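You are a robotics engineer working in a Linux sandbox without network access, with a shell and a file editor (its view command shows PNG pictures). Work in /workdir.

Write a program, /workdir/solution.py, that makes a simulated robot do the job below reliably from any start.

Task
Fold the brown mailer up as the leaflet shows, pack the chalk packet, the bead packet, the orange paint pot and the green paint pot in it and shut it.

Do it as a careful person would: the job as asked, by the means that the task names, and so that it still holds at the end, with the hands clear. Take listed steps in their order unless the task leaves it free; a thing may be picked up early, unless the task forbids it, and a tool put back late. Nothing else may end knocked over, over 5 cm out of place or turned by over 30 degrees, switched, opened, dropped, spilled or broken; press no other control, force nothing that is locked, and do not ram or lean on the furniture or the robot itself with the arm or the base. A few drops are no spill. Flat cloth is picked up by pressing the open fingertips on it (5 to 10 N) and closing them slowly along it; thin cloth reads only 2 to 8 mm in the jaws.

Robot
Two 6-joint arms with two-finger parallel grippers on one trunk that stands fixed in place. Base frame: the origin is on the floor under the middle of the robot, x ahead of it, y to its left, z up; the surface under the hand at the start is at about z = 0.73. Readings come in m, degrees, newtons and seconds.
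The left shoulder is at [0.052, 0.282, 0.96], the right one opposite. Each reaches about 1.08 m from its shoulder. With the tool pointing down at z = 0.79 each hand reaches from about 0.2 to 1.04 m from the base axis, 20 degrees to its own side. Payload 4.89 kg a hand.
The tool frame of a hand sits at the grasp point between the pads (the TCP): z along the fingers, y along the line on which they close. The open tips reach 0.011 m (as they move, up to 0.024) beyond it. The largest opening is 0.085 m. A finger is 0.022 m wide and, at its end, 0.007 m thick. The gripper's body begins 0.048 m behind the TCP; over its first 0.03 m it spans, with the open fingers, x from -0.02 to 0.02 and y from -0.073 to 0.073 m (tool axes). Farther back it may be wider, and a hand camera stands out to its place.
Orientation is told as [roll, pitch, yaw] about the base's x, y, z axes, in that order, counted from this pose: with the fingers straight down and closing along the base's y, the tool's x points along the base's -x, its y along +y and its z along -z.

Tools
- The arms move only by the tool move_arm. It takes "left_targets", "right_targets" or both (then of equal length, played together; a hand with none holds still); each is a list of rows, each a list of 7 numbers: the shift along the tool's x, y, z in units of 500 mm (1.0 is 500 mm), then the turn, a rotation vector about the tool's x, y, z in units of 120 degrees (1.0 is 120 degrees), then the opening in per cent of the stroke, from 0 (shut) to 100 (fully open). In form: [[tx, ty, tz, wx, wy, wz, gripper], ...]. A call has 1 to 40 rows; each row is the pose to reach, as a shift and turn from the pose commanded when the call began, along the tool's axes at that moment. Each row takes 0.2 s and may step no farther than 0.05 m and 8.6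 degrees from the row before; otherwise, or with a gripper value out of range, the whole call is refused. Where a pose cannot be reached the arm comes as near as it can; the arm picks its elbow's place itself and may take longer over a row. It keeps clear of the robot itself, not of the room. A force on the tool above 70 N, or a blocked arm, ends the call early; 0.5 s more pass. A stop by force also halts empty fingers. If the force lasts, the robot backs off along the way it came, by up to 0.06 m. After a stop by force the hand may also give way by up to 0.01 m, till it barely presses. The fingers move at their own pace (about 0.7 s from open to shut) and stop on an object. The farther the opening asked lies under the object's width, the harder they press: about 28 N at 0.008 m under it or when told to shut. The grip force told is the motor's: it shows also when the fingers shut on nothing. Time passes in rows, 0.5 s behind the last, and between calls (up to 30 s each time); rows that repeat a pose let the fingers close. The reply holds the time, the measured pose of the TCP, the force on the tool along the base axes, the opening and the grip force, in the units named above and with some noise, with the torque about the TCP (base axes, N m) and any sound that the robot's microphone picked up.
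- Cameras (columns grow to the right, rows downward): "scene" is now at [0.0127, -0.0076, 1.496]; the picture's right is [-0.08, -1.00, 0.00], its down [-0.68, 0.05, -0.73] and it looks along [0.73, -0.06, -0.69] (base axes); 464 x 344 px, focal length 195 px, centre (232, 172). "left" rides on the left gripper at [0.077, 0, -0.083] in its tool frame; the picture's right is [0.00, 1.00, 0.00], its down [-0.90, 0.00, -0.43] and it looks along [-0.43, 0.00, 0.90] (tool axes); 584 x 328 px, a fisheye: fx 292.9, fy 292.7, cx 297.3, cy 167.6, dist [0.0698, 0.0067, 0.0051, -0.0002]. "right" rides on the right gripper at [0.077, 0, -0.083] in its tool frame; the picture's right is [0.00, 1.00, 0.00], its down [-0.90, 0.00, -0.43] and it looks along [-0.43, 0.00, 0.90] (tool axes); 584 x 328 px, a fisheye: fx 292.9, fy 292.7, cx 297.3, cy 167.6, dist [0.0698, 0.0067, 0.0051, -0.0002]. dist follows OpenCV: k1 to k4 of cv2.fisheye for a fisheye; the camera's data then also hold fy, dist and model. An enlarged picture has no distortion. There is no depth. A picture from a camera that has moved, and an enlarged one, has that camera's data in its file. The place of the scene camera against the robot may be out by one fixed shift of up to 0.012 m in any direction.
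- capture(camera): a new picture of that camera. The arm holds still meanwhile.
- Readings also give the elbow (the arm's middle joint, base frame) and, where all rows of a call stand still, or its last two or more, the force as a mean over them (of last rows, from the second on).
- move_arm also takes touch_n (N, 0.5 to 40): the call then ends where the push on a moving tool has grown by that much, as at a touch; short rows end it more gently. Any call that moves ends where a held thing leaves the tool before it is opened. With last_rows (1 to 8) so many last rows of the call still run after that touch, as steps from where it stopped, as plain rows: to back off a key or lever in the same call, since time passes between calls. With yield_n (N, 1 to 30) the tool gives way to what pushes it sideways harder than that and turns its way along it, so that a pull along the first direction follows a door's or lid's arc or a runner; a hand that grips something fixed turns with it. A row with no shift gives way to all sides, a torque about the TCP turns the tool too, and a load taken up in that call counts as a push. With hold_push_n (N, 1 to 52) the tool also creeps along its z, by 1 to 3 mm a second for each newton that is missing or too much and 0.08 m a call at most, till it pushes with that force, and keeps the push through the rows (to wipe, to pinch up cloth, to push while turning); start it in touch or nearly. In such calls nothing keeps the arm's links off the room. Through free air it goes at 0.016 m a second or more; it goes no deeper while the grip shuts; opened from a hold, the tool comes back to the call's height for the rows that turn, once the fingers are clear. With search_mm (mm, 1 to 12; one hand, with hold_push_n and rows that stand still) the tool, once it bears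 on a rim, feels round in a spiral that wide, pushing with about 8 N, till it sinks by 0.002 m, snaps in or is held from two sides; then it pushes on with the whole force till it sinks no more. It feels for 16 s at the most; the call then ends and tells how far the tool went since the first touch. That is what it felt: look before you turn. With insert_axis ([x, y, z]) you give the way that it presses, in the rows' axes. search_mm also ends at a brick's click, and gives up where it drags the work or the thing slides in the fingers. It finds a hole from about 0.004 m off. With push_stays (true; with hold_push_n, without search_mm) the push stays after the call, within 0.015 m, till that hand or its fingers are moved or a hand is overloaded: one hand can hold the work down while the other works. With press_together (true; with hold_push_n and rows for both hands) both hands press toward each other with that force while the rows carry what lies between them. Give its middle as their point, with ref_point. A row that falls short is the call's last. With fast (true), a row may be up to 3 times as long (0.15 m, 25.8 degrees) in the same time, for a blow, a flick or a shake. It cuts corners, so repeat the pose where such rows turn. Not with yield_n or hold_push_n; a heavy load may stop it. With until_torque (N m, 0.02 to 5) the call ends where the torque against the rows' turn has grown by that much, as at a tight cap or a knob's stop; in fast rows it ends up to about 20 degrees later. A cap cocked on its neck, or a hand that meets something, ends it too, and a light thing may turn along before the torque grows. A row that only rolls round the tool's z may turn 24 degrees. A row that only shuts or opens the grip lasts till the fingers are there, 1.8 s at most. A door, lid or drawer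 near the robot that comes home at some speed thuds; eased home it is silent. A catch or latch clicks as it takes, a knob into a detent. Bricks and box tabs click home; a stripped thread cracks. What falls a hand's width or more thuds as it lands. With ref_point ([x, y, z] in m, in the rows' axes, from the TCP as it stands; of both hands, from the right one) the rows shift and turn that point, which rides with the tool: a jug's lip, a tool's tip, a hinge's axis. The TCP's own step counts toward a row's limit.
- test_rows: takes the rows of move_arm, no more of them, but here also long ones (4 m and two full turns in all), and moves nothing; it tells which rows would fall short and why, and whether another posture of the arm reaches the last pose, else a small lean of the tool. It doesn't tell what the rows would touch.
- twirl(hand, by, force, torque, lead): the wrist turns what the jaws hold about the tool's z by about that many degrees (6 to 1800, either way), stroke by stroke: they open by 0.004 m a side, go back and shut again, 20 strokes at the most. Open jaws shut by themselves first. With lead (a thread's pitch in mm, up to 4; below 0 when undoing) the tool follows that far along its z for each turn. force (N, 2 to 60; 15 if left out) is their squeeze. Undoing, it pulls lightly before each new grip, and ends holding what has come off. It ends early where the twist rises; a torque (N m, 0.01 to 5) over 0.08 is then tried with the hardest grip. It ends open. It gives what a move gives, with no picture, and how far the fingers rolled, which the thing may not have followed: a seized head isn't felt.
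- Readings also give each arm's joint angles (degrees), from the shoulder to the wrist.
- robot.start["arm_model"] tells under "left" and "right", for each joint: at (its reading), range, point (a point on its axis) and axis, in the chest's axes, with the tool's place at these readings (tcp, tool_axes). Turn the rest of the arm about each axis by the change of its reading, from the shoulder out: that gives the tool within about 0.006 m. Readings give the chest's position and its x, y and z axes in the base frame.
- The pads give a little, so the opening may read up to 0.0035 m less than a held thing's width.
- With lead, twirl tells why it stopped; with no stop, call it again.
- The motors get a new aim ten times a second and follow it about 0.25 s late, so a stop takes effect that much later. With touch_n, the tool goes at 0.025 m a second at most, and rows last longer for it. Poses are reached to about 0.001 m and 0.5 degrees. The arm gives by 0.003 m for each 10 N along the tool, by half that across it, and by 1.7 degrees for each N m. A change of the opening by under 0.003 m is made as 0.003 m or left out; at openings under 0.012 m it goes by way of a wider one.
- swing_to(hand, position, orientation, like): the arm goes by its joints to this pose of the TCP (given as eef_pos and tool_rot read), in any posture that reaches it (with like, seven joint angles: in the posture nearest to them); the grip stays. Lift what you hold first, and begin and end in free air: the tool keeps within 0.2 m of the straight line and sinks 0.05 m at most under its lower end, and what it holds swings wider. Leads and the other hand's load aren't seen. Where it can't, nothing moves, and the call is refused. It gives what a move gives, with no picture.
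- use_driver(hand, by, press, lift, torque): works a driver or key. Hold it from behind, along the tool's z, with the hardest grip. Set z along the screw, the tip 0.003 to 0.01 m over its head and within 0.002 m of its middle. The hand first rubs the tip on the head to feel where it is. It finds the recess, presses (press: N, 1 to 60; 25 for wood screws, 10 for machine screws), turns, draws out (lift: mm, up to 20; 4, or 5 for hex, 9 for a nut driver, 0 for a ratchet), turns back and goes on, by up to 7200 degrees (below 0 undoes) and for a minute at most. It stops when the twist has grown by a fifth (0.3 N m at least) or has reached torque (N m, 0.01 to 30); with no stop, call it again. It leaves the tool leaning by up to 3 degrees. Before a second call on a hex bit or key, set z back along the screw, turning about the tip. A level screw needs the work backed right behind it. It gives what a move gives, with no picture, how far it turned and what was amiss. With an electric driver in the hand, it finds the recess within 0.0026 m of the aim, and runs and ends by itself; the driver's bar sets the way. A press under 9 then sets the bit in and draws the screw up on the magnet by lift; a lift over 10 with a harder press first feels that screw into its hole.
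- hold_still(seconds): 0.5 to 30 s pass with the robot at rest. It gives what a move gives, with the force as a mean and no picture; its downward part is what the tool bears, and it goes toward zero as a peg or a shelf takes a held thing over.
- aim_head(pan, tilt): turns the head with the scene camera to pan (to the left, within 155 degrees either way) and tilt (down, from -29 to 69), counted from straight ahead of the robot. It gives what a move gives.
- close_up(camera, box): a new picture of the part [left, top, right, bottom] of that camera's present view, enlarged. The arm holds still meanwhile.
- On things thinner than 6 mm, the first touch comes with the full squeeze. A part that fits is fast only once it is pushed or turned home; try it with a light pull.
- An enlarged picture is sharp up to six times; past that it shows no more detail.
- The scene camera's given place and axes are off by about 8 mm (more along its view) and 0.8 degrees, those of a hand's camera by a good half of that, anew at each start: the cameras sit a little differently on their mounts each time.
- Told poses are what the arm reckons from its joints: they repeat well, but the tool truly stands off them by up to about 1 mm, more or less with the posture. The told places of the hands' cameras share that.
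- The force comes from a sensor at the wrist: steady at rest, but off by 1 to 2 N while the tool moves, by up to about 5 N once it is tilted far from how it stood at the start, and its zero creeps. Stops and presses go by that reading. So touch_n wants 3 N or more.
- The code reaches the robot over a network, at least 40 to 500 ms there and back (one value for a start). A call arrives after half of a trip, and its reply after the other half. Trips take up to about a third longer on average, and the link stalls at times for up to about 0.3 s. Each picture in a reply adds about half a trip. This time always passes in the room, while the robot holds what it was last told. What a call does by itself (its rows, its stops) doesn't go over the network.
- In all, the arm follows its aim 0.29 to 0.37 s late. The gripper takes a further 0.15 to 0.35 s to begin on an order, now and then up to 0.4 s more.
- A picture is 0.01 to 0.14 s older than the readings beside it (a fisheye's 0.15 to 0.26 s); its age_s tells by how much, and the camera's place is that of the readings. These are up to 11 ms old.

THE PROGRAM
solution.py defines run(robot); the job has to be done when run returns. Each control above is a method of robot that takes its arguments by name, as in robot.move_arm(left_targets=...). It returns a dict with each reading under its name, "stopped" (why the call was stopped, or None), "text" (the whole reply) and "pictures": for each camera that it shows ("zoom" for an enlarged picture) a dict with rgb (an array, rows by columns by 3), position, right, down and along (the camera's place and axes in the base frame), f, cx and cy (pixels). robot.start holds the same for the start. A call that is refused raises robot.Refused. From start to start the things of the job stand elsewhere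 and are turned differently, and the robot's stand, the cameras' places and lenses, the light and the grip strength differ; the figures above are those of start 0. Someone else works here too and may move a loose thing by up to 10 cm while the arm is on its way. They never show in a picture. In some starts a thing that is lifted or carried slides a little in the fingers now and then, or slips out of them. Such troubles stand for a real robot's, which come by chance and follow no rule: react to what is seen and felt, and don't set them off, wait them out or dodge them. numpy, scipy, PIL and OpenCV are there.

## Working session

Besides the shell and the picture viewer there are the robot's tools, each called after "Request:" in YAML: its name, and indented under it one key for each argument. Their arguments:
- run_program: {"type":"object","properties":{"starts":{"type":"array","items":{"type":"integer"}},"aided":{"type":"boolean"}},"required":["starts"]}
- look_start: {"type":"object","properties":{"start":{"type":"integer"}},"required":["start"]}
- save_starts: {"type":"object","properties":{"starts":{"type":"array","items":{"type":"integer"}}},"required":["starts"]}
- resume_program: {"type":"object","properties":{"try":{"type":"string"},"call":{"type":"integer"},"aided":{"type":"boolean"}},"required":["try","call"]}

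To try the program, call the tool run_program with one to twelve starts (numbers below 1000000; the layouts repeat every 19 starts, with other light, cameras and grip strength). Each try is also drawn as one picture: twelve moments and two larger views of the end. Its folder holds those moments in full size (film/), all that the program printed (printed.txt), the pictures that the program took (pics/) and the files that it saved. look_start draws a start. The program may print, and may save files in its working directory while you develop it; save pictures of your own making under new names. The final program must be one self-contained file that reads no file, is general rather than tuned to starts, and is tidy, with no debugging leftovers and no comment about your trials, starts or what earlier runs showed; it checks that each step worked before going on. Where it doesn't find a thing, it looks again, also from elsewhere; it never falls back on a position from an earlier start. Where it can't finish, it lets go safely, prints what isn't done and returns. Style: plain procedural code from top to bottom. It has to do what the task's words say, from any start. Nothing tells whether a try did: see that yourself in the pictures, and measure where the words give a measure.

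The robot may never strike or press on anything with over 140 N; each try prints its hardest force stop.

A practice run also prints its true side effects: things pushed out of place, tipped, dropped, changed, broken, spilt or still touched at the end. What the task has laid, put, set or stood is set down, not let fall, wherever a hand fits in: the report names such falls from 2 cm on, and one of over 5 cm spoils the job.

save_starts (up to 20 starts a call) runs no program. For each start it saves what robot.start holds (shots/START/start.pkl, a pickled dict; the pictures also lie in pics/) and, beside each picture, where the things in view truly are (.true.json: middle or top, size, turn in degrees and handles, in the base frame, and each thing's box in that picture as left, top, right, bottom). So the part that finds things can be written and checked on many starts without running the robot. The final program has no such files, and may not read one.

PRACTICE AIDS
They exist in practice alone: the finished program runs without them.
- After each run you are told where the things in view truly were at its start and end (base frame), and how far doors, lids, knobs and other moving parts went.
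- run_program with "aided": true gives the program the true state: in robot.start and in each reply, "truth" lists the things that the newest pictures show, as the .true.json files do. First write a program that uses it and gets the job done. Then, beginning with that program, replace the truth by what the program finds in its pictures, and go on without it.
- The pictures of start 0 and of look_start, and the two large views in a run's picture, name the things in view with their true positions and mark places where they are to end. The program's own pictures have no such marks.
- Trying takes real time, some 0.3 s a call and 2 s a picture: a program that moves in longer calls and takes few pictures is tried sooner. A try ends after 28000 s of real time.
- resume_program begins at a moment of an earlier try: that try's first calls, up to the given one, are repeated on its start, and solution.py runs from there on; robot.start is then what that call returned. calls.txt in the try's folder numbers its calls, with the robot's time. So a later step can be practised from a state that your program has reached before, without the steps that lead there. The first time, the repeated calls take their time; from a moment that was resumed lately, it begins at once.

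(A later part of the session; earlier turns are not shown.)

```bash
cd /workdir/dev; cat build.sh; wc src/*; cat shim.py; cat src/a_head.py src/b_motion.py
```

```text
#!/bin/bash
# build.sh final | build.sh STOP HALT [RUN STEP]
cd /workdir/dev
cat src/a_head.py src/b_motion.py src/c_vision.py src/d_plan.py src/e_steps.py > ../solution.py
if [ "$1" != final ]; then
  cat shim.py >> ../solution.py
  if [ -n "$3" ]; then R="('$3', $4)"; grep "== STEP $4 " ../runs/$3*/log.txt | head -1; else R=None; fi
  echo "STOP, HALT, RESUME = $1, $2, $R" >> ../solution.py
fi
python -m py_compile ../solution.py; rm -rf ../__pycache__
  145   715  5149 src/a_head.py
  198   917  7531 src/b_motion.py
  302  1846 15256 src/c_vision.py
  213  1330  9776 src/d_plan.py
  383  2256 18446 src/e_steps.py
 1241  7064 56158 total


# ======== dev shim
import sys, pickle, glob, time
np.set_printoptions(precision=1, suppress=True, linewidth=250)
D = dict(n=0, truth={}, shown={})
_log = open('log.txt', 'w')
def log(*a): print(*a, file=_log, flush=True)
AB={'front wall':'F','back wall':'B','lid':'Lid','tuck flap':'tk','left front ear':'lfe','right front ear':'rfe','left back ear':'lbe','right back ear':'rbe','left outer wall':'LO','left wall top':'LT','left inner wall':'LI','right outer wall':'RO','right wall top':'RT','right inner wall':'RI','left lid wing':'lw','right lid wing':'rw'}
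MY={'front':'F','back':'B','lid':'Lid','tuck':'tk','left front ear':'lfe','right front ear':'rfe','left back ear':'lbe','right back ear':'rbe','left outer':'LO','right outer':'RO','left wing':'lw','right wing':'rw','left inner':'LI','right inner':'RI'}
def _where():
    f = sys._getframe(2); names = []
    while f and f.f_code.co_name not in ('work', '_step'):
        if f.f_code.co_name not in ('move', '_look', 'look'): names.append(f'{f.f_code.co_name}:{f.f_lineno}' if f.f_back.f_code.co_name == '_step' or not names else f.f_code.co_name)
        f = f.f_back
    return '<'.join(names[:3])
def _tm():
    m = D['truth'].get('brown mailer')
    if not m: return ''
    q = to_box(1000 * vec(*m['centre'])); return f"@{q[0]:.1f},{q[1]:.1f},{wrap(m['yaw'] + 90 - S['box']['yaw']):.1f}" + (f" t{m['tilt']}" if m['tilt'] else '')
_call = call
def call(name, **a):
    r = _call(name, **a); D['n'] += 1
    t = r.get('truth') or []; t = t.get('things', t) if isinstance(t, dict) else t
    D['truth'].update({x['name']: x for x in t}); ch = []
    for x in t:
        k = AB.get(x['name'][13:])
        if k and 'now' in x and abs(x['now'] - D['shown'].get(k, 0)) > 1.5: D['shown'][k] = x['now']; ch.append(f"{k}={x['now']:.0f}")
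        if x['name'] in GOODS:
            c = 1000 * vec(*x['centre'])
            if np.linalg.norm(c - D['shown'].get(x['name'], 0)) > 3: D['shown'][x['name']] = c; ch.append(f"{x['name'][:5]}={to_box(c).round()}t{x['tilt']}")
    if name == 'move_arm':
        o = f"{D['n']} {r['time']:.0f}s {_where()}"
        for h in SIDE:
            if h + '_targets' in a or (S['pinned'] or [0])[0] == h:
                p, R = measured(h); q = to_box(p + R[:, 2] * tip_length(width(h)))
                o += f" | {h[0].upper()}" + (f"({q[0]:.0f},{q[1]:.0f},{q[2]:.1f}) w{width(h):.1f}" if h + '_targets' in a else '') + " F(%.0f,%.0f,%.0f)" % tuple(force(h))
        m = _tm() if any(x['name'] == 'brown mailer' for x in t) else ''
        if m == D.get('m'): m = ''
        elif m: D['m'] = m
        odd = {k: v for k, v in r.items() if not k.startswith(('left_', 'right_', 'chest', 'head', 'truth', 'pictures', 'text', 'time', 'stopped')) and 'allow a turn' not in k and 'stops so far' not in k}
        log(o, *ch, m, '!!' + r['stopped'] if r['stopped'] and 'as much' not in r['stopped'] else '', '!!' + str(odd) if odd else '')
    elif ch: log('  ', name, *ch)
    return r
_look = look
def look(**loose):
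    moved = _look(**loose); b = S['box']
    log(f"   LOOK {D['n']} moved {moved:.1f} share {D.get('share', 0):.2f} box {b['x']:.0f},{b['y']:.0f},{b['yaw']:.1f} err {_tm()}", *[f"{MY.get(k, k)}={b[k]:.0f}/{D['shown'].get(MY.get(k), 0):.0f}" for k in {**S['loose'], **loose}])
    with open('looks.pkl', 'ab') as f: pickle.dump((D['n'], dict(b), dict(S['mounts']), dict(S['loose']), dict(D['shown']), D['truth'].get('brown mailer')), f)
    return moved
_lm = locate_mailer
def locate_mailer(*a):
    b, D['share'] = _lm(*a); return b, D['share']
_bp = best_place
def best_place(stage):
    g, m = _bp(stage); b = S['box']; now = fitness(stage, [(b['x'], b['y'])], b['yaw'])[0]
    if now < 25: log(f'   PLAN {stage} now {now:.0f} best {m:.0f} at', g)
    return g, m
_lg = locate_goods
def locate_goods(view, name, *a):
    p = _lg(view, name, *a); t = D['truth'].get(name)
    log('   GOODS', name, view['camera'], p, 'err', p is not None and t and np.r_[p[:2] - 1000 * vec(*t['centre'][:2]), wrap(2 * (p[2] - t['yaw'] - 90)) / 2])
    return p
def _wrap(i, name, step):
    def _step(*a):
        log(f"== STEP {i} {name} n={D['n']} t={S['reply']['time']:.0f}", _tm())
        if i == 1: log('   mounts', vec(*S['mounts'].values()), 'edge', S['edge'], S['box'])
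        with open('state.pkl', 'ab') as f: pickle.dump((i, {k: v for k, v in S.items() if k not in ('robot', 'reply', 'whole')} | {'whole': S.get('whole') and {**S['whole'], 'rgb': 0, 'warm': 0, 'light': np.zeros(S['whole']['light'].shape, bool)}}, D), f)
        if i == STOP: raise SystemExit
        try: step(*a)
        except Failed as e:
            log('XX FAILED', name, e)
            if HALT: take('scene', to_base((40, 0, 30)), 260); raise SystemExit
            raise
    return _step
STEPS[:] = [(n, _wrap(i, n, s), a) for i, (n, s, a) in enumerate(STEPS)]
survey = STEPS[0][1]
_run = run
def run(robot):
    try:
        if not RESUME: return _run(robot)
        with open(glob.glob(f'/workdir/runs/{RESUME[0]}*/state.pkl')[0], 'rb') as f:
            while True:
                i, s, d = pickle.load(f)
                if i == RESUME[1]: break
        S.update(s, robot=robot, reply=robot.start); D.update(d); work(i)
    except SystemExit: pass
    finally: log('END', *[f'{k}={v:.0f}' for k, v in D['shown'].items() if k not in GOODS])
"""Fold the brown mailer, pack the four goods in it and shut it.

Lengths are in mm, angles in degrees. Most places are given in the mailer's own frame: the origin
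lies on the table under the middle of its floor, X points to the lid, Y to the left and Z up.
"""
import re

import cv2
import numpy as np
from scipy.optimize import least_squares
from scipy.spatial.transform import Rotation
from scipy.stats import theilslopes

TABLE = 730.0
CARD = 2.7
WALL = 65.3
LID = 113.0
LID_HINGE = np.array([59.0, 0.0, 66.6])
HAND = {1: 'left', -1: 'right'}
SIDE = {'left': 1, 'right': -1}
OTHER = {'left': 'right', 'right': 'left'}
DOWN = np.diag([-1.0, 1.0, -1.0])
WRIST = 242.0
REACH = 918.0
PARK = {'left': (450, 520, 1020), 'right': (420, -340, 1020)}

# For each of the goods: its size (the length is 0 for a pot), its colour's hue, the hue's spread and
# the least saturation, and its place in the mailer.
GOODS = {
    'orange paint pot': dict(size=(35, 0, 24), colour=(22, 9, 0.52), place=(-9, 0)),
    'green paint pot': dict(size=(35, 0, 24), colour=(108, 30, 0.3), place=(31, 0)),
    'chalk packet': dict(size=(40, 86, 20), colour=(218, 18, 0.33), place=(8, 48)),
    'bead packet': dict(size=(40, 62, 22), colour=(338, 24, 0.16), place=(8, -48))}

# What the program knows: the robot, its last reply, each hand's commanded pose, the mailer's place
# and fold angles ('box'), the corrections of the camera mounts and the map of the table.
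S = {}


class Failed(Exception):
    """A step did not do what it should."""


def check(condition, complaint):
    if not condition:
        raise Failed(complaint)


# ---------------------------------------------------------------- geometry

def vec(*values):
    return np.array(values, float)


def cos_sin(angle):
    return np.cos(np.radians(angle)), np.sin(np.radians(angle))


def heading(angle):
    return vec(*cos_sin(angle), 0)


def azimuth(v):
    return np.degrees(np.arctan2(v[1], v[0]))


def wrap(angle, about=0.0):
    return (angle - about + 180) % 360 - 180 + about


def turn(rotvec):
    return cv2.Rodrigues(np.radians(np.asarray(rotvec, float)))[0]


def rotvec(R):
    return np.degrees(Rotation.from_matrix(R).as_rotvec())


def frame(box=None):
    """Axes and origin of the mailer's frame."""
    box = box or S['box']
    return turn([0, 0, box['yaw']]), vec(box['x'], box['y'], TABLE)


def to_base(q, box=None):
    R, origin = frame(box)
    return np.asarray(q, float) @ R.T + origin


def to_box(p, box=None):
    R, origin = frame(box)
    return (np.asarray(p, float) - origin) @ R


def blank_panels():
    """The flat blank: for each panel its parent, a point on its crease, the crease's axis and its outline."""
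    def whole(half):
        return half + [(x, -y) for x, y in half[::-1]]

    ear = [(62, 87.3), (122.5, 87.3), (120.5, 117.5), (106, 142.5), (65, 142.5), (62, 139.5)]
    wing = [(126.5, 80), (232.5, 80), (213, 135.3), (176, 135.3), (164, 129.5), (153, 122), (140, 110),
            (131, 96)]
    panels = {
        'floor': (None, (0, 0), (0, 0), whole([(-59, 90.7), (59, 90.7)])),
        'front': ('floor', (-59, 0), (0, 1),
                  whole([(-113.3, 2), (-116.5, 7.8), (-124.3, 11), (-124.3, 88), (-59, 88)])),
        'back': ('floor', (59, 0), (0, -1), whole([(59, 88), (124.3, 88)])),
        'lid': ('back', (124.3, 0), (0, -1), whole([(124.3, 80), (237.3, 80)])),
        'tuck': ('lid', (237.3, 0), (0, -1),
                 whole([(237.3, 75), (275.5, 75), (286.5, 72), (294.5, 64), (297.5, 53)]))}
    for s, side in HAND.items():
        for name, parent, y, outline in (
                ('front ear', 'front', 87.3, [(-x, y) for x, y in ear]),
                ('back ear', 'back', 87.3, ear),
                ('wing', 'lid', 80, wing),
                ('outer', 'floor', 90.7, [(-60.7, 90.7), (60.7, 90.7), (60.7, 155.8), (-60.7, 155.8)]),
                ('top', side + ' outer', 155.8, [(-56.5, 155.8), (56.5, 155.8), (56.2, 162.7), (-56.2, 162.7)]),
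                ('inner', side + ' top', 162.7, [(-56.2, 162.7), (56.2, 162.7), (53.5, 226), (-53.5, 226)])):
            panels[f'{side} {name}'] = (parent, (0, s * y), (s, 0), [(u, s * v) for u, v in outline])
    return panels


def rim_points(outline, step=4.0):
    """Points along an outline, on the card's lower and upper face."""
    corners = np.array(outline, float)
    points = []
    for a, b in zip(corners, np.roll(corners, -1, 0)):
        points += list(np.linspace(a, b, int(np.linalg.norm(b - a) / step) + 1, endpoint=False))
    return np.array([[(x, y, 0), (x, y, CARD)] for x, y in points])


PANELS = blank_panels()
RIMS = {name: rim_points(panel[3]) for name, panel in PANELS.items()}


def folded_rims(box):
    """The panels' rims in the base frame, for the place and the fold angles in box."""
    frames = {None: frame(box)}
    for name, (parent, point, axis, _) in PANELS.items():
        R, t = frames[parent]
        fold, pivot = turn(vec(*axis, 0) * box.get(name, 0)), vec(*point, CARD / 2)
        frames[name] = (R @ fold, R @ (pivot - fold @ pivot) + t)
    return [RIMS[name] @ frames[name][0].T + frames[name][1] for name in PANELS]



# ---------------------------------------------------------------- poses: (position, axes, opening)

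def attitude(camera, lean=0.0, toward=0.0):
    """Tool axes with the hand's camera toward one azimuth and the hand leaning toward another."""
    return turn(lean * heading(toward + 90)) @ turn([0, 0, camera - 180]) @ DOWN


def leaning(camera, lean):
    return attitude(camera, np.hypot(lean[0], lean[1]), azimuth(lean))


def tip_length(opening):
    return np.interp(opening, [0, 21, 42.5, 64, 85], [24, 23.8, 21.8, 17.6, 11])


def tip(q, R, opening=0.0, finger=0, box=None):
    """The pose that has the fingers' end, or that of one finger, at q; q and R in the mailer's frame."""
    R = frame(box)[0] @ R
    return to_base(q, box) - R @ vec(0, finger * opening / 2, tip_length(opening)), R, opening


def against(q, normal, R, gap=0.0):
    """The pose that has the shut fingers' end against the card at q."""
    return tip(q + normal * (CARD / 2 + 7 * abs(R[:, 1] @ normal) + 10 * abs(R[:, 0] @ normal) + gap), R)


def shifted(pose, shift):
    return pose[0] + shift, pose[1], pose[2]


def backed(pose, distance):
    return shifted(pose, -distance * pose[1][:, 2])


def opened(pose, opening):
    return pose[0], pose[1], opening


def wrist(pose):
    return backed(pose, WRIST)[0]


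def middle_roll(hand, pose):
    """The azimuth of the hand's camera with the arm's last joint in the middle of its range."""
    arm = wrist(pose) - S['shoulders'][hand]
    return 180 + azimuth(arm) + SIDE[hand] * np.degrees(np.arcsin(133 / max(np.hypot(*arm[:2]), 133)))


def as_numbers(hand, pose):
    """Position, lean, roll and opening; mixing these keeps the last joint within its range."""
    position, R, opening = pose
    lean = np.degrees(np.arccos(np.clip(-R[2, 2], -1, 1))) * heading(azimuth(-R[:, 2]))
    camera = azimuth((leaning(180, lean) @ DOWN).T @ R[:, 0])
    return vec(*position, *lean[:2], wrap(camera, middle_roll(hand, pose)), opening)


def as_pose(numbers):
    return numbers[:3], leaning(numbers[5], numbers[3:5]), numbers[6]


def ease(hand, pose):
    """How far a pose lies within the arm's reach (mm) and its last joint's range (degrees)."""
    return min(REACH - np.linalg.norm(wrist(pose) - S['shoulders'][hand]),
               165 - abs(as_numbers(hand, pose)[5] - middle_roll(hand, pose)))


# ---------------------------------------------------------------- moving

def call(name, **arguments):
    reply = getattr(S['robot'], name)(**arguments)
    if 'left_eef_pos' in reply:
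        S['reply'] = reply
    S['clicks'] += reply.get('heard', '').count('click')
    return reply


def measured(hand):
    turned = Rotation.from_euler('xyz', S['reply'][hand + '_tool_rot'], degrees=True).as_matrix()
    return 1000 * vec(*S['reply'][hand + '_eef_pos']), turned @ DOWN


def width(hand):
    return 1000 * S['reply'][hand + '_gripper_width']


def force(hand):
    """The push on the tool, along the mailer's axes."""
    return (vec(*S['reply'][hand + '_wrist_force']) - S['zero'][hand]) @ frame()[0]


def tip_height(hand):
    position, R = measured(hand)
    return (position + R[:, 2] * tip_length(S['pose'][hand][2]))[2] - TABLE


def adopt_measured(hand):
    S['pose'][hand] = (*measured(hand), S['pose'][hand][2])


def cut_into_rows(ways, speed, spin):
    """For each row, the number of the pose that it heads for and each hand's pose."""
    rows = []
    last = {hand: as_numbers(hand, S['pose'][hand]) for hand in ways}
    for leg in range(max(map(len, ways.values()))):
        steps = {hand: as_numbers(hand, way[min(leg, len(way) - 1)]) - last[hand] for hand, way in ways.items()}
        seconds = max(max(np.linalg.norm(step[:3]) / speed, (np.hypot(*step[3:5]) + abs(step[5])) / spin)
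                      for step in steps.values())
        count = int(seconds / 0.2 - 0.01) + 1
        rows += [(leg, {hand: as_pose(last[hand] + steps[hand] * (k + 1) / count) for hand in ways})
                 for k in range(count)]
        last = {hand: last[hand] + steps[hand] for hand in ways}
    return rows


def target_row(hand, pose):
    position, R, _ = S['pose'][hand]
    return [*map(float, (pose[0] - position) @ R / 500), *map(float, rotvec(R.T @ pose[1]) / 120),
            float(np.clip(pose[2] / 0.85, 0, 100))]


def move(speed=240, spin=42, hold=0, touch=None, **ways):
    """Take the named hands through their poses in step, then stand still for hold seconds.

    With touch (N) the one straight move ends at a touch. Tells whether it did.
    """
    ways = {hand: way if isinstance(way, list) else [way] for hand, way in ways.items()}
    rows = cut_into_rows(ways, speed, spin)
    rows += rows[-1:] * round(hold * 5)
    while rows:
        batch, rows, before = rows[:40], rows[40:], dict(S['pose'])
        targets = {hand + '_targets': [target_row(hand, poses[hand]) for _, poses in batch] for hand in ways}
        reply = call('move_arm', **targets, **({'touch_n': touch} if touch else {}))
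        S['pose'].update(batch[-1][1])
        stop = reply['stopped'] or ''
        for hand in SIDE:
            if stop or any(key.startswith(hand + ' hand out of reach') for key in reply):
                adopt_measured(hand)
        if 'left the tool' in stop:
            leg = batch[min(int(re.search(r'\d+', stop).group()), len(batch)) - 1][0]
            rest = {hand: way[min(leg, len(way) - 1):] for hand, way in ways.items()}
            return move(speed, spin, hold, touch, **{**before, **rest})
        if stop:
            check('as much as was asked' in stop, 'the arm was stopped: ' + stop)
            for hand in ways:
                start, line = before[hand][0], batch[-1][1][hand][0] - before[hand][0]
                share = (S['pose'][hand][0] - start) @ line / max(line @ line, 1e-6)
                S['pose'][hand] = shifted(before[hand], share * line)
            return True
    return False


def approach(speed=240, **ways):
    """Move through free air, then take the readings as the hands' poses and as the forces' zero."""
    move(speed, hold=0.4, **ways)
    for hand in ways:
        adopt_measured(hand)
        S['zero'][hand] = vec(*S['reply'][hand + '_wrist_force'])


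def set_opening(hand, opening, seconds=1.0):
    move(hold=seconds, **{hand: opened(S['pose'][hand], opening)})


def overhead(pose, height=200):
    return shifted(pose, vec(0, 0, max(0, TABLE + height - pose[0][2])))


def park(*hands):
    move(**{hand: [overhead(S['pose'][hand], 250), (vec(*PARK[hand]), DOWN, S['pose'][hand][2])] for hand in hands})


def press(hand, newtons):
    """Bear down with that force. The arm gives outward as it presses, so it is drawn in as well."""
    for _ in range(3):
        lack = newtons - force(hand)[2]
        if abs(lack) > 2.5:
            move(30, hold=0.4, **{hand: shifted(S['pose'][hand], vec(-lack / 6, 0, -lack / 2.1))})


def pin(hand, q, R, newtons):
    """Hold the mailer's floor down at q with shut fingers."""
    if S['pinned'] != (hand, q):
        unpin()
        above = tip((*q, 17), R)
        approach(**{hand: [overhead(S['pose'][hand], 160), overhead(backed(above, 100), 160), backed(above, 100), above]})
        check(move(touch=5, **{hand: tip((*q, -3), R)}), 'no floor under the finger')
        S['pinned'] = (hand, q)
    press(hand, newtons)


def unpin():
    if S['pinned']:
        hand, S['pinned'] = S['pinned'][0], None
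        free = shifted((*measured(hand), 0), vec(0, 0, 5))
        move(50, **{hand: free})
        move(**{hand: backed(free, 110)})
```

```bash
cd /workdir/dev; cat src/c_vision.py
```

```text
# ---------------------------------------------------------------- seeing

def as_view(camera, picture, mount_axes):
    """A picture with its camera's data; 'warm' tells card from table whatever the shading."""
    rgb = picture['rgb'].astype(np.float32)
    light = rgb.sum(2)
    return dict(camera=camera, rgb=rgb, light=light, warm=(rgb[..., 0] - rgb[..., 2]) / (light + 20),
                position=1000 * vec(*picture['position']), mount_axes=mount_axes,
                axes=np.column_stack([picture[k] for k in ('right', 'down', 'along')]),
                focal=vec(picture['f'], picture.get('fy', picture['f'])),
                centre=vec(picture['cx'], picture['cy']) - 0.5,
                dist=picture['dist'] if picture.get('model') == 'fisheye' else None)


def camera_pose(view, mounts=None):
    fix = vec(*[(mounts or S['mounts']).get((view['camera'], k), 0) for k in range(6)])
    M = view['mount_axes']
    return view['position'] + M @ fix[:3], turn(M @ fix[3:]) @ view['axes']


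def project(view, points, mounts=None):
    position, axes = camera_pose(view, mounts)
    d = (points - position) @ axes
    if view['dist'] is None:
        scale = 1 / np.maximum(d[..., 2], 1)
    else:
        r = np.hypot(d[..., 0], d[..., 1]) + 1e-9
        angle = np.minimum(np.arctan2(r, d[..., 2]), 1.5)
        scale = angle * np.polyval([*view['dist'][::-1], 1], angle ** 2) / r
    return view['centre'] + view['focal'] * d[..., :2] * scale[..., None]


def sample(image, pixels, outside=np.nan):
    pixels = pixels.astype(np.float32)
    return cv2.remap(image, pixels[..., 0], pixels[..., 1], cv2.INTER_LINEAR,
                     borderMode=cv2.BORDER_CONSTANT, borderValue=[outside] * 3)


def take(camera, centre=None, half=0):
    """A new picture; with centre, an enlarged one that shows half mm to each side of that point."""
    if centre is None:
        picture = call('capture', camera=camera)['pictures'][camera]
    else:
        whole = S['whole']
        u, v = project(whole, centre)
        size = whole['focal'][0] * half / ((centre - whole['position']) @ whole['axes'][:, 2])
        height, width = whole['light'].shape
        box = np.clip([u - size, v - 0.74 * size, u + size, v + 0.74 * size], 0, [width, height] * 2)
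        picture = call('close_up', camera=camera, box=[int(b) for b in box])['pictures']['zoom']
    return as_view(camera, picture, np.eye(3) if camera == 'scene' else measured(camera)[1])


def silhouette(rims, shape):
    mask = np.zeros(shape, np.uint8)
    for rim in rims:
        for ring in (rim[:, 0], rim.mean(1), rim[:, 1]):
            cv2.fillPoly(mask, [np.round(np.clip(ring, -4000, 4000) * 8).astype(np.int32)], 1, shift=3)
    return cv2.morphologyEx(mask, cv2.MORPH_CLOSE, np.ones((3, 3), np.uint8))


def match_edges(view, known, span):
    """Pair the model's silhouette with the steps from card to table within span pixels of it.

    Gives the rim points' indices, their normals and targets in the picture, and how many were sought.
    """
    rims = [project(view, rim, known) for rim in folded_rims(known)]
    mask = silhouette(rims, view['light'].shape)
    pairs = np.concatenate(rims)
    along = np.concatenate([np.roll(r[:, 1], -1, 0) - np.roll(r[:, 1], 1, 0) for r in rims])
    normals = along[:, ::-1] * [1, -1] / (np.linalg.norm(along, axis=1, keepdims=True) + 1e-9)
    normals, index = np.vstack([normals, -normals]), np.tile(np.arange(len(pairs)), 2)
    face = np.einsum('ijk,ik->ij', pairs[index], normals).argmax(1)
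    points = pairs[index, face]

    def across(image, offsets):
        return sample(image, points[:, None] + normals[:, None] * offsets[:, None])

    on_outline = across(mask.astype(np.float32), vec(2.2, 3.5, 5)).sum(1) < 0.2
    near = cv2.dilate(mask, np.ones((61, 61), np.uint8)) > 0
    if on_outline.sum() < 20 or not mask.any():
        return index[:0], normals[:0], points[:0], 1
    index, normals, points = (2 * index + face)[on_outline], normals[on_outline], points[on_outline]
    table_level, card_level = np.percentile(view['warm'][near & (mask == 0)], 25), \
        np.percentile(view['warm'][mask > 0], 70)
    table_light = np.median(view['light'][near & (mask == 0)])
    offsets = np.arange(-span - 4, span + 4.1)
    card = (across(view['warm'], offsets) - table_level) / max(card_level - table_level, 0.08)
    windows = np.lib.stride_tricks.sliding_window_view(np.nan_to_num(card, nan=0.5), 9, 1)
    lights = np.lib.stride_tricks.sliding_window_view(np.nan_to_num(across(view['light'], offsets)), 9, 1)
    inside, outside = windows[..., :2].mean(2), windows[..., 7:].mean(2)
    clear = (inside > 0.65) & (inside < 1.8) & (np.abs(outside) < 0.4) & \
        (lights[..., 6:].min(2) > 0.35 * table_light)
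    step = np.clip(windows, 0, 1) @ vec(0, 1, 2, 2, 0, -2, -2, -1, 0) / 5
    score = np.where(clear, step - 0.3 * np.abs(offsets[4:-4]) / span, 0)
    rows, best = np.arange(len(index)), score.argmax(1)
    found = score[rows, best] > 0.3
    inside, outside = inside[rows, best, None], outside[rows, best, None]
    share = (windows[rows, best, 2:7] - outside) / np.maximum(inside - outside, 0.2)
    shift = offsets[4:-4][best] + np.clip(share, 0, 1).sum(1) - 2.5
    return index[found], normals[found], (points + normals * shift[:, None])[found], len(index)


def fit_model(views, start, loose, spans=(16, 10, 6, 3, 3)):
    """Fit the values named in loose (each with its expected spread) to the outlines in the views.

    Gives the fitted values, their standard errors and the share of the outline that was matched.
    """
    names, spread = list(loose), vec(*loose.values())
    change = np.zeros(len(names))

    def values(change):
        return {**start, **{k: start.get(k, 0) + d for k, d in zip(names, change * spread)}}

    def misses(change):
        known = values(change)
        points = np.concatenate(folded_rims(known)).reshape(-1, 3)
        return np.concatenate([((project(view, points[index], known) - targets) * normals).sum(1)
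                               for view, (index, normals, targets, _) in zip(views, matches)])

    for span in spans:
        matches = [match_edges(view, values(change), span) for view in views]
        miss = misses(change)
        J = np.column_stack([(misses(change + 0.01 * e) - miss) / 0.01 for e in np.eye(len(names))])
        update = np.zeros(len(names))
        for scale in span * vec(0.8, 0.5, 0.3, 0.2, 0.2):
            weight = 0.25 / (1 + ((miss + J @ update) / scale) ** 2) ** 2
            normal = J.T @ (J * weight[:, None]) + np.eye(len(names))
            update = -np.linalg.solve(normal, J.T @ (weight * miss) + change)
        change = change + update
    errors = dict(zip(names, spread * np.sqrt(np.diag(np.linalg.inv(normal)))))
    return values(change), errors, (np.abs(misses(change)) < 1.3).sum() / sum(m[3] for m in matches)


CELL = 4.0
MAP_CORNER = vec(300, -700)
MAP_SHAPE = (250, 375)


def map_points(height=0.0):
    rows, cols = np.indices(MAP_SHAPE)
    return np.dstack([MAP_CORNER[0] + CELL * rows, MAP_CORNER[1] + CELL * cols,
                      np.full(MAP_SHAPE, TABLE + height)])


def from_above(view, key, height=0.0):
    return sample(view[key], project(view, map_points(height)))


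def shadow_on_map(view, box):
    """The map's cells that the mailer hides from the camera."""
    eye = camera_pose(view)[0]
    rims = [eye + (rim - eye) * (TABLE - eye[2]) / (rim[..., 2:] - eye[2]) for rim in folded_rims(box)]
    return silhouette([((rim[..., :2] - MAP_CORNER) / CELL)[..., ::-1] for rim in rims], MAP_SHAPE)


def search_mailer(view, yaws):
    """The rough place of the mailer: where its silhouette best covers card and has table round it."""
    warm = from_above(view, 'warm')
    table_level = np.nanpercentile(warm[70:190, 100:300], 30)
    card = np.nan_to_num(np.clip((warm - table_level - 0.08) / 0.04, -1, 1)).astype(np.float32)
    card[from_above(view, 'light') < 110] = 0
    best = (-np.inf, None)
    for yaw in yaws:
        box = {**S['box'], 'yaw': yaw}
        mask = shadow_on_map(view, box)
        band = cv2.dilate(mask, np.ones((13, 13), np.uint8)) - mask
        left, top, width, height = cv2.boundingRect(band)
        pattern = (mask / mask.sum() - band / band.sum())[top:top + height, left:left + width]
        _, score, _, (col, row) = cv2.minMaxLoc(cv2.matchTemplate(card, pattern.astype(np.float32), cv2.TM_CCORR))
        if score > best[0]:
            best = (score, {**box, 'x': box['x'] + CELL * (row - top), 'y': box['y'] + CELL * (col - left)})
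    return best[1]


def locate_mailer(views, loose):
    """Fit the mailer's place and the named folds to the views; gives it and the share of it that was seen."""
    fitted, _, share = fit_model(views, {**S['box'], **S['mounts']}, dict(x=10, y=10, yaw=3, **loose))
    return {key: value for key, value in fitted.items() if key not in S['mounts']}, share


def look(**loose):
    """See where the mailer stands now, and how the folds named in loose (with their spread) stand."""
    before = S['box']
    for attempt in range(3):
        box, share = locate_mailer([take('scene', to_base((40, 0, 30)), 330)], {**S['loose'], **loose})
        if share > 0.4:
            break
        if attempt:
            let_go()
        S['box'] = search_mailer(take('scene'), np.arange(-45, 46, 5) + before['yaw'])
    check(share > 0.3, 'the mailer is not to be seen')
    S['box'] = box
    return np.hypot(box['x'] - before['x'], box['y'] - before['y']) + 2 * abs(box['yaw'] - before['yaw'])


def looking_at(hand, point, camera, distance):
    """A pose from which the hand's camera has the point in the middle of its picture."""
    R = attitude(camera, 12, azimuth(S['shoulders'][hand] - point))
    return point - R @ vec(48 - 0.42 * distance, 0, distance), R, 0


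def map_table():
    """Find the table's front edge, and for each cell of the map the distance to the nearest other thing."""
    view = take('scene')
    rgb, hidden = from_above(view, 'rgb'), cv2.dilate(shadow_on_map(view, S['box']), np.ones((9, 9), np.uint8))
    beside = (cv2.dilate(hidden, np.ones((25, 25), np.uint8)) > hidden) & (map_points()[..., 0] > S['box']['x'])
    ratio = np.log((np.nan_to_num(rgb) + 5) / (np.nanmedian(rgb[beside], 0) + 5))
    bare = (np.ptp(ratio, axis=2) < 0.2) & (ratio.mean(2) > -0.6) & (ratio.mean(2) < 0.3)
    labels = cv2.connectedComponents(cv2.morphologyEx(bare.astype(np.uint8), cv2.MORPH_OPEN, np.ones((3, 3))))[1]
    table = np.isin(labels, np.flatnonzero(np.bincount(labels[beside & (labels > 0)]) > 50))
    cols = np.array([c for c in range(70, 310) if table[:, c].any() and not hidden[table[:, c].argmax() - 2, c]])
    front = map_points()[table.argmax(0)[cols], cols]
    slope, offset = theilslopes(front[:, 0], front[:, 1], method='joint')[:2]
    S['edge'] = (slope, offset)
    things = ~bare & (hidden == 0) & (from_edge(map_points()) > 20)
    things = cv2.morphologyEx(things.astype(np.uint8), cv2.MORPH_OPEN, np.ones((3, 3)))
    S['clearance'] = CELL * cv2.distanceTransform(1 - things, cv2.DIST_L2, 5)


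def from_edge(points):
    return points[..., 0] - np.polyval(S['edge'], points[..., 1])


def clearance(points):
    cells = np.clip(np.round((points[..., :2] - MAP_CORNER) / CELL).astype(int), 0, vec(*MAP_SHAPE).astype(int) - 1)
    return S['clearance'][cells[..., 0], cells[..., 1]]


def survey():
    """Find the flat blank, and correct the three cameras' mounts by looking at it from several sides."""
    park('left', 'right')
    call('aim_head', pan=7, tilt=45)
    S['mounts'], S['whole'] = {}, take('scene')
    S['box'] = search_mailer(S['whole'], range(-135, 225, 5))
    centre = to_base((80, 0, 0))
    views = []
    for hand, offsets in (('right', (-50, 50)), ('left', (-70, 0, 70))):
        for offset in offsets:
            approach(**{hand: looking_at(hand, centre, azimuth(S['shoulders'][hand] - centre) + offset, 300)})
            views.append(take(hand))
        park(hand)
    views.append(take('scene', centre, 330))
    rough = locate_mailer(views[-1:], {})[0]
    S['box'] = search_mailer(views[3], rough['yaw'] + vec(-3, 0, 3))
    S['box'] = locate_mailer(views[:-1], {})[0]
    loose = {(camera, k): (12 if k < 3 else 1) if camera == 'scene' else (4 if k < 3 else 0.5)
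             for camera in ('scene', 'left', 'right') for k in range(6)}
    start = {**S['box'], ('scene', 0): S['box']['x'] - rough['x'], ('scene', 1): S['box']['y'] - rough['y']}
    fitted = fit_model(views, start, dict(x=10, y=10, yaw=3) | loose, (12, 8, 5, 3, 3))[0]
    S['box'], S['mounts'] = {key: fitted[key] for key in S['box']}, {key: fitted[key] for key in loose}
    for view in views:
        check(fit_model([view], fitted, dict(x=0.1), (3,))[2] > 0.3, 'the pictures of the blank do not agree')
    map_table()


def goods_corners(name, place):
    """Corners of one of the goods at place: x, y, yaw of its length and the height of its foot."""
    across, length, height = GOODS[name]['size']
    ring = [vec(u * length, v * across, 0) / 2 for u in (-1, 1) for v in (-1, 1)] if length else \
        [across / 2 * heading(angle) for angle in range(0, 360, 15)]
    corners = np.vstack([ring, ring + vec(0, 0, height)])
    return corners @ turn([0, 0, place[2]]).T + vec(place[0], place[1], TABLE + place[3])


def colour_patches(view, name, foot):
    """The patches of that thing's colour over the table: their outlines and where they lie."""
    hue, spread, least = GOODS[name]['colour']
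    hsv = cv2.cvtColor(cv2.GaussianBlur(view['rgb'], (0, 0), 0.7) / 255, cv2.COLOR_RGB2HSV)
    mask = (np.abs(wrap(hsv[..., 0] - hue)) < spread) & (hsv[..., 1] > least) & (hsv[..., 2] > 0.13)
    mask = cv2.morphologyEx(mask.astype(np.uint8), cv2.MORPH_CLOSE, np.ones((5, 5)))
    points = map_points(foot + GOODS[name]['size'][2] / 2).reshape(-1, 3)
    pixels = project(view, points)
    patches = []
    for outline in cv2.findContours(mask, cv2.RETR_EXTERNAL, cv2.CHAIN_APPROX_NONE)[0]:
        hull = cv2.convexHull(outline)
        moments = cv2.moments(hull)
        if moments['m00'] > 60:
            point = points[np.linalg.norm(pixels - vec(moments['m10'], moments['m01']) / moments['m00'], axis=1).argmin()]
            if from_edge(point) > 5:
                patches.append((hull[:, 0].astype(float), point))
    return patches


def locate_goods(view, name, foot=4.0):
    """Where the view shows that thing whole (x, y, yaw, foot), or None."""
    directions = np.array([cos_sin(angle) for angle in range(0, 360, 15)]).T
    best = (0.07, None)
    for hull, point in colour_patches(view, name, foot):
        extent = (hull @ directions).max(0)
        size = (extent + np.roll(extent, 12)).min()

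        def misses(values):
            shape = (project(view, goods_corners(name, (*values[:3], foot))) @ directions).max(0) - extent
            return np.append(shape - np.clip(np.median(shape), -1.5, 2), 0.001 * values[2])

        for yaw in (0, 60, 120) if GOODS[name]['size'][1] else (0,):
            fit = least_squares(misses, [point[0], point[1], yaw], loss='soft_l1')
            miss = np.sqrt(np.mean(fit.fun ** 2)) / size
            if miss < best[0]:
                best = (miss, vec(*fit.x, foot))
    return best[1]
```

```bash
cd /workdir/dev; cat src/d_plan.py
```

```text
# ---------------------------------------------------------------- the hands' poses at the mailer

def at_edge(edge, out, camera, depth, height):
    """The open hand with one finger's pad depth inside the edge of a flat flap that points to out."""
    R = attitude(camera, 3, out)
    return tip(vec(*edge, height) - depth * heading(out), R, 85, np.sign(R[:, 1] @ heading(out)))


def holding_front(y, camera, opening=0, box=None):
    return tip((-59, y, 38), attitude(camera), opening, box=box)


def on_wall(end, angle, gap=0):
    """A finger on the outer face of the front (end -1) or back (1) wall, folded by angle."""
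    c, s = cos_sin(angle)
    R, y = (attitude(0, 40, 0), 0) if end > 0 else (attitude(90, 25, 180), 35)
    return against(vec(end * 58.5, y, CARD / 2) + 51 * vec(end * c, 0, s), vec(end * s, 0, -c), R, gap)


def on_ear(side, end, angle, gap=0):
    """A finger on the outer face of an ear of the front (end -1) or back (1) wall."""
    c, s = cos_sin(angle)
    mirror, normal = vec(1, side, 1), vec(end * c, s, 0)
    if end > 0:
        camera = np.interp(angle, [0, 60, 135], [80, 90, 130])
        radius, lean = 42, 38 * heading(camera)
    else:
        camera = np.interp(angle, [0, 154], [290, 186])
        radius, lean = 35, vec(-10, 28, 0) + 15 * normal
    return against(mirror * (vec(end * 59, 87, 12) + radius * vec(-end * s, c, 0)), mirror * normal,
                   leaning(side * camera, mirror * lean), gap)


def forking(side, y, z, lean, opening, x=0, tilt=0):
    """The open hand astride a side wall, with its inner finger's end at x, y, z."""
    return tip((x, side * y, z), leaning(180, (-tilt, side * lean)), opening, -side)


def clasping(side, opening, z=22):
    return tip((-24, side * 88, z), attitude(180, 18, 180), opening)


def on_wall_top(side, z):
    return tip((20, side * 95, z), attitude(180, 43, -88 * side))


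def lid_axes(angle):
    """Along the lid from its hinge, and the normal of its inner face."""
    c, s = cos_sin(angle)
    return vec(-s, 0, c), vec(-c, 0, -s)


def holding_tuck(lid, tuck, opening=0):
    along = lid_axes(lid + tuck)[0]
    R = np.column_stack([(0, 1, 0), np.cross(-along, (0, 1, 0)), -along])
    return tip(LID_HINGE + LID * lid_axes(lid)[0] + 32 * along, R, opening)


def holding_wing(side, lid, wing, opening=0, tilt=0):
    """tilt brings the hand forward out of the wing's plane, which spares reach."""
    along, inward = lid_axes(lid)
    c, s = cos_sin(wing)
    out = vec(0, side * c, 0) + s * inward
    c, s = cos_sin(24)
    x, z = c * out - s * along, -c * along - s * out
    R = turn([0, -tilt, 0]) @ np.column_stack([x, np.cross(z, x), z])
    return tip(LID_HINGE + 74 * along + (0, side * 80, 0) + 37 * out, R, opening)


def on_lid(lid, gap=0):
    along, inward = lid_axes(lid)
    return against(LID_HINGE + 58 * along + (0, 10, 0), -inward, attitude(180, 20, 90), gap)


def on_tuck(lid, tuck, radius, gap=0):
    along, inward = lid_axes(lid + tuck)
    return against(LID_HINGE + LID * lid_axes(lid)[0] + radius * along, -inward, attitude(270, 55, 180), gap)


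def floor_pin(side):
    return (0, 15 * side), attitude(90 * side, 25, 90 * side)


# ---------------------------------------------------------------- where to work

def needs(stage):
    """What a stage needs: the mailer's yaw, each hand's farthest poses, the points that must lie on
    the table and, besides the mailer itself, those that must be clear of other things."""
    if stage == 'walls':
        return 90, dict(left=[tip((25, 35, 0), attitude(0, 40, 0)), at_edge((297.5, 0), 0, 90, -9, 80),
                              tip((240, 0, 42), attitude(0, 50, 0)), on_wall(1, 178)],
                        right=[on_wall(-1, 175), tip((-10, 0, 0), attitude(180, 15, 180))]), \
            [(-60, 105), (297, 40)], [(-130, 90), (-130, -90), (-130, 0), (320, 0)]
    if stage == 'lid':
        return 0, dict(left=[tip((124, 0, 270), attitude(90)), backed(holding_wing(1, -30, 0, 42, 20), 45), on_lid(46)],
                       right=[backed(holding_wing(-1, -30, 0, 42, 20), 45), tip((31, 0, 110), attitude(180, 12, 180))]), \
            [(-70, 90), (-70, -90)], [(80, -190), (0, -150), (80, 190), (220, 0)]
    side = SIDE[stage]
    poses = {stage: [at_edge((0, side * 226), 90 * side, 180, 0, 0), forking(side, 53, 48, 10, 41), clasping(side, 9),
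                     forking(side, 58, 99, 50, 55)],
             OTHER[stage]: [tip((*floor_pin(-side)[0], 0), floor_pin(-side)[1]), on_wall_top(side, 70)]}
    for s, hand in HAND.items() if stage == 'right' else ():
        poses[hand] += [on_ear(s, end, angle, gap) for end in (1, -1) for angle, gap in ((0, 50), (154, 0))]
        poses[hand].append(tip((*floor_pin(s)[0], 0), floor_pin(s)[1]))
    return 0, poses, [(-68, 90), (-68, -90), (-30, side * 240)], [(0, side * 252), (220, 0)]


def outline(extra=()):
    """Points of the mailer's outline, and extra ones, in its own frame."""
    points = np.concatenate(folded_rims({**S['box'], 'x': 0, 'y': 0, 'yaw': 0}))[::3, 0] * (1, 1, 0)
    return np.vstack([points, *[(x, y, 0) for x, y in extra]])


def fitness(stage, places, yaw):
    """For each place (x, y), the least of the stage's margins in mm."""
    _, poses, borne, extra = needs(stage)
    R, origins = turn([0, 0, yaw]), np.column_stack([places, np.full(len(places), TABLE)])
    margins = [REACH - np.linalg.norm(origins + R @ to_box(wrist(pose)) - S['shoulders'][hand], axis=1)
               for hand in poses for pose in poses[hand]]
    margins += [from_edge(origins + R @ vec(*q, 0)) for q in borne]
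    margins.append(clearance(origins[:, None] + outline(extra) @ R.T).min(1))
    return np.minimum(np.min(margins, 0), 35)


def best_place(stage):
    box = S['box']
    places = np.mgrid[450:950:10, -150:450:10].reshape(2, -1).T
    best = (-np.inf,)
    for turned in (0, -6, 6, -12, 12):
        yaw = wrap(needs(stage)[0] + turned, box['yaw'])
        margins = fitness(stage, places, yaw)
        merit = margins - 0.3 * abs(turned) - 0.02 * np.linalg.norm(places - (box['x'], box['y']), axis=1)
        x, y = places[merit.argmax()]
        best = max(best, (merit.max(), margins[merit.argmax()], x, y, yaw))
    return vec(*best[2:]), best[1]


def route(goal):
    """Places (x, y, yaw) on a way to the goal that keeps the mailer off the other things."""
    here, points = vec(*[S['box'][key] for key in ('x', 'y', 'yaw')]), outline()
    best = (np.inf, None)
    for dx, dy, share in np.mgrid[-60:61:30, -30:151:30, 0:1.1:0.5].reshape(3, -1).T:
        via = here + (dx, dy, share * (goal[2] - here[2]))
        way = np.vstack([np.linspace(here, via, 7)[1:], np.linspace(via, goal, 7)[1:]])
        margins = [min(clearance(vec(x, y, 0) + points @ turn([0, 0, yaw]).T).min(), from_edge(vec(x, y)) - 30)
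                   for x, y, yaw in way]
        cost = (np.maximum(30 - vec(*margins), 0) ** 2).sum() + np.hypot(dx, dy) + np.hypot(*(goal - via)[:2])
        if cost < best[0]:
            best = (cost, way)
    return [dict(x=x, y=y, yaw=yaw) for x, y, yaw in best[1]]


def close_on_flap(hand, q, camera):
    """Shut the open hand slowly on a raised flap, which so comes upright over its crease at q."""
    R = attitude(camera)
    move(15, hold=0.8, **{hand: [tip((*q, 44), R, opening) for opening in (85, 68, 51, 34, 17)] +
                          [tip((*q, 38), R, opening) for opening in (8.5, 0)]})
    check(1.5 < width(hand) < 6, 'the flap is not in the fingers')


def grip_front(hand, y, camera):
    upright = S['box']['front'] > 70
    ready = tip((-59, y, 38), attitude(camera), 44) if upright else tip((-78, y, 32), attitude(camera), 85)
    approach(**{hand: [overhead(S['pose'][hand], 250), overhead(ready, 250), overhead(ready, 130)]})
    move(120, **{hand: ready})
    if upright:
        set_opening(hand, 0, 1.2)
        check(1.5 < width(hand) < 6, 'the front wall is not in the fingers')
    else:
        close_on_flap(hand, (-59, y), camera)
    S['holder'] = (hand, y, camera)


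def release_front():
    (hand, _, _), S['holder'] = S['holder'], None
    upright = S['box']['front'] > 70
    free = opened(S['pose'][hand], 44) if upright else opened(shifted(S['pose'][hand], frame()[0] @ (-16, 0, 0)), 68)
    move(50, hold=0.8, **{hand: [opened(S['pose'][hand], 8.5), free]})
    move(**{hand: overhead(free, 130)})
    park(hand)
    if not upright:
        S['box']['x'], S['box']['y'] = to_base((20, 0, 0))[:2]


def make_room(stage):
    """Carry the mailer by its front wall to where both hands can do the stage's work."""
    for _ in range(4):
        goal, best = best_place(stage)
        margin = fitness(stage, [(S['box']['x'], S['box']['y'])], S['box']['yaw'])[0]
        if not S['holder'] and abs(wrap(S['box']['yaw'] - needs(stage)[0])) < 16 and margin >= min(best - 6, 12):
            return
        if S['box']['front'] < 70:
            goal[:2] -= 20 * heading(goal[2])[:2]
        way = route(goal)
        grips = {(hand, y, camera): min(ease(hand, holding_front(y, camera, 0, box)) for box in [S['box'], *way])
                 for hand in SIDE for y in (-35, 35) for camera in (90, -90)}
        if S['holder'] and grips[S['holder']] < 5:
            release_front()
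            look()
            continue
        if not S['holder']:
            unpin()
            park('left', 'right')
            grip_front(*max(grips, key=grips.get))
        hand, y, camera = S['holder']
        poses = [holding_front(y, camera, 0, box) for box in way]
        move(90, 28, hold=0.4, **{hand: [shifted(pose, vec(0, 0, 2)) for pose in [S['pose'][hand], *poses]] + poses[-1:]})
        S['box'].update(way[-1])
        release_front()
        look()
    check(False, 'the mailer could not be brought to a place to work on it')
```

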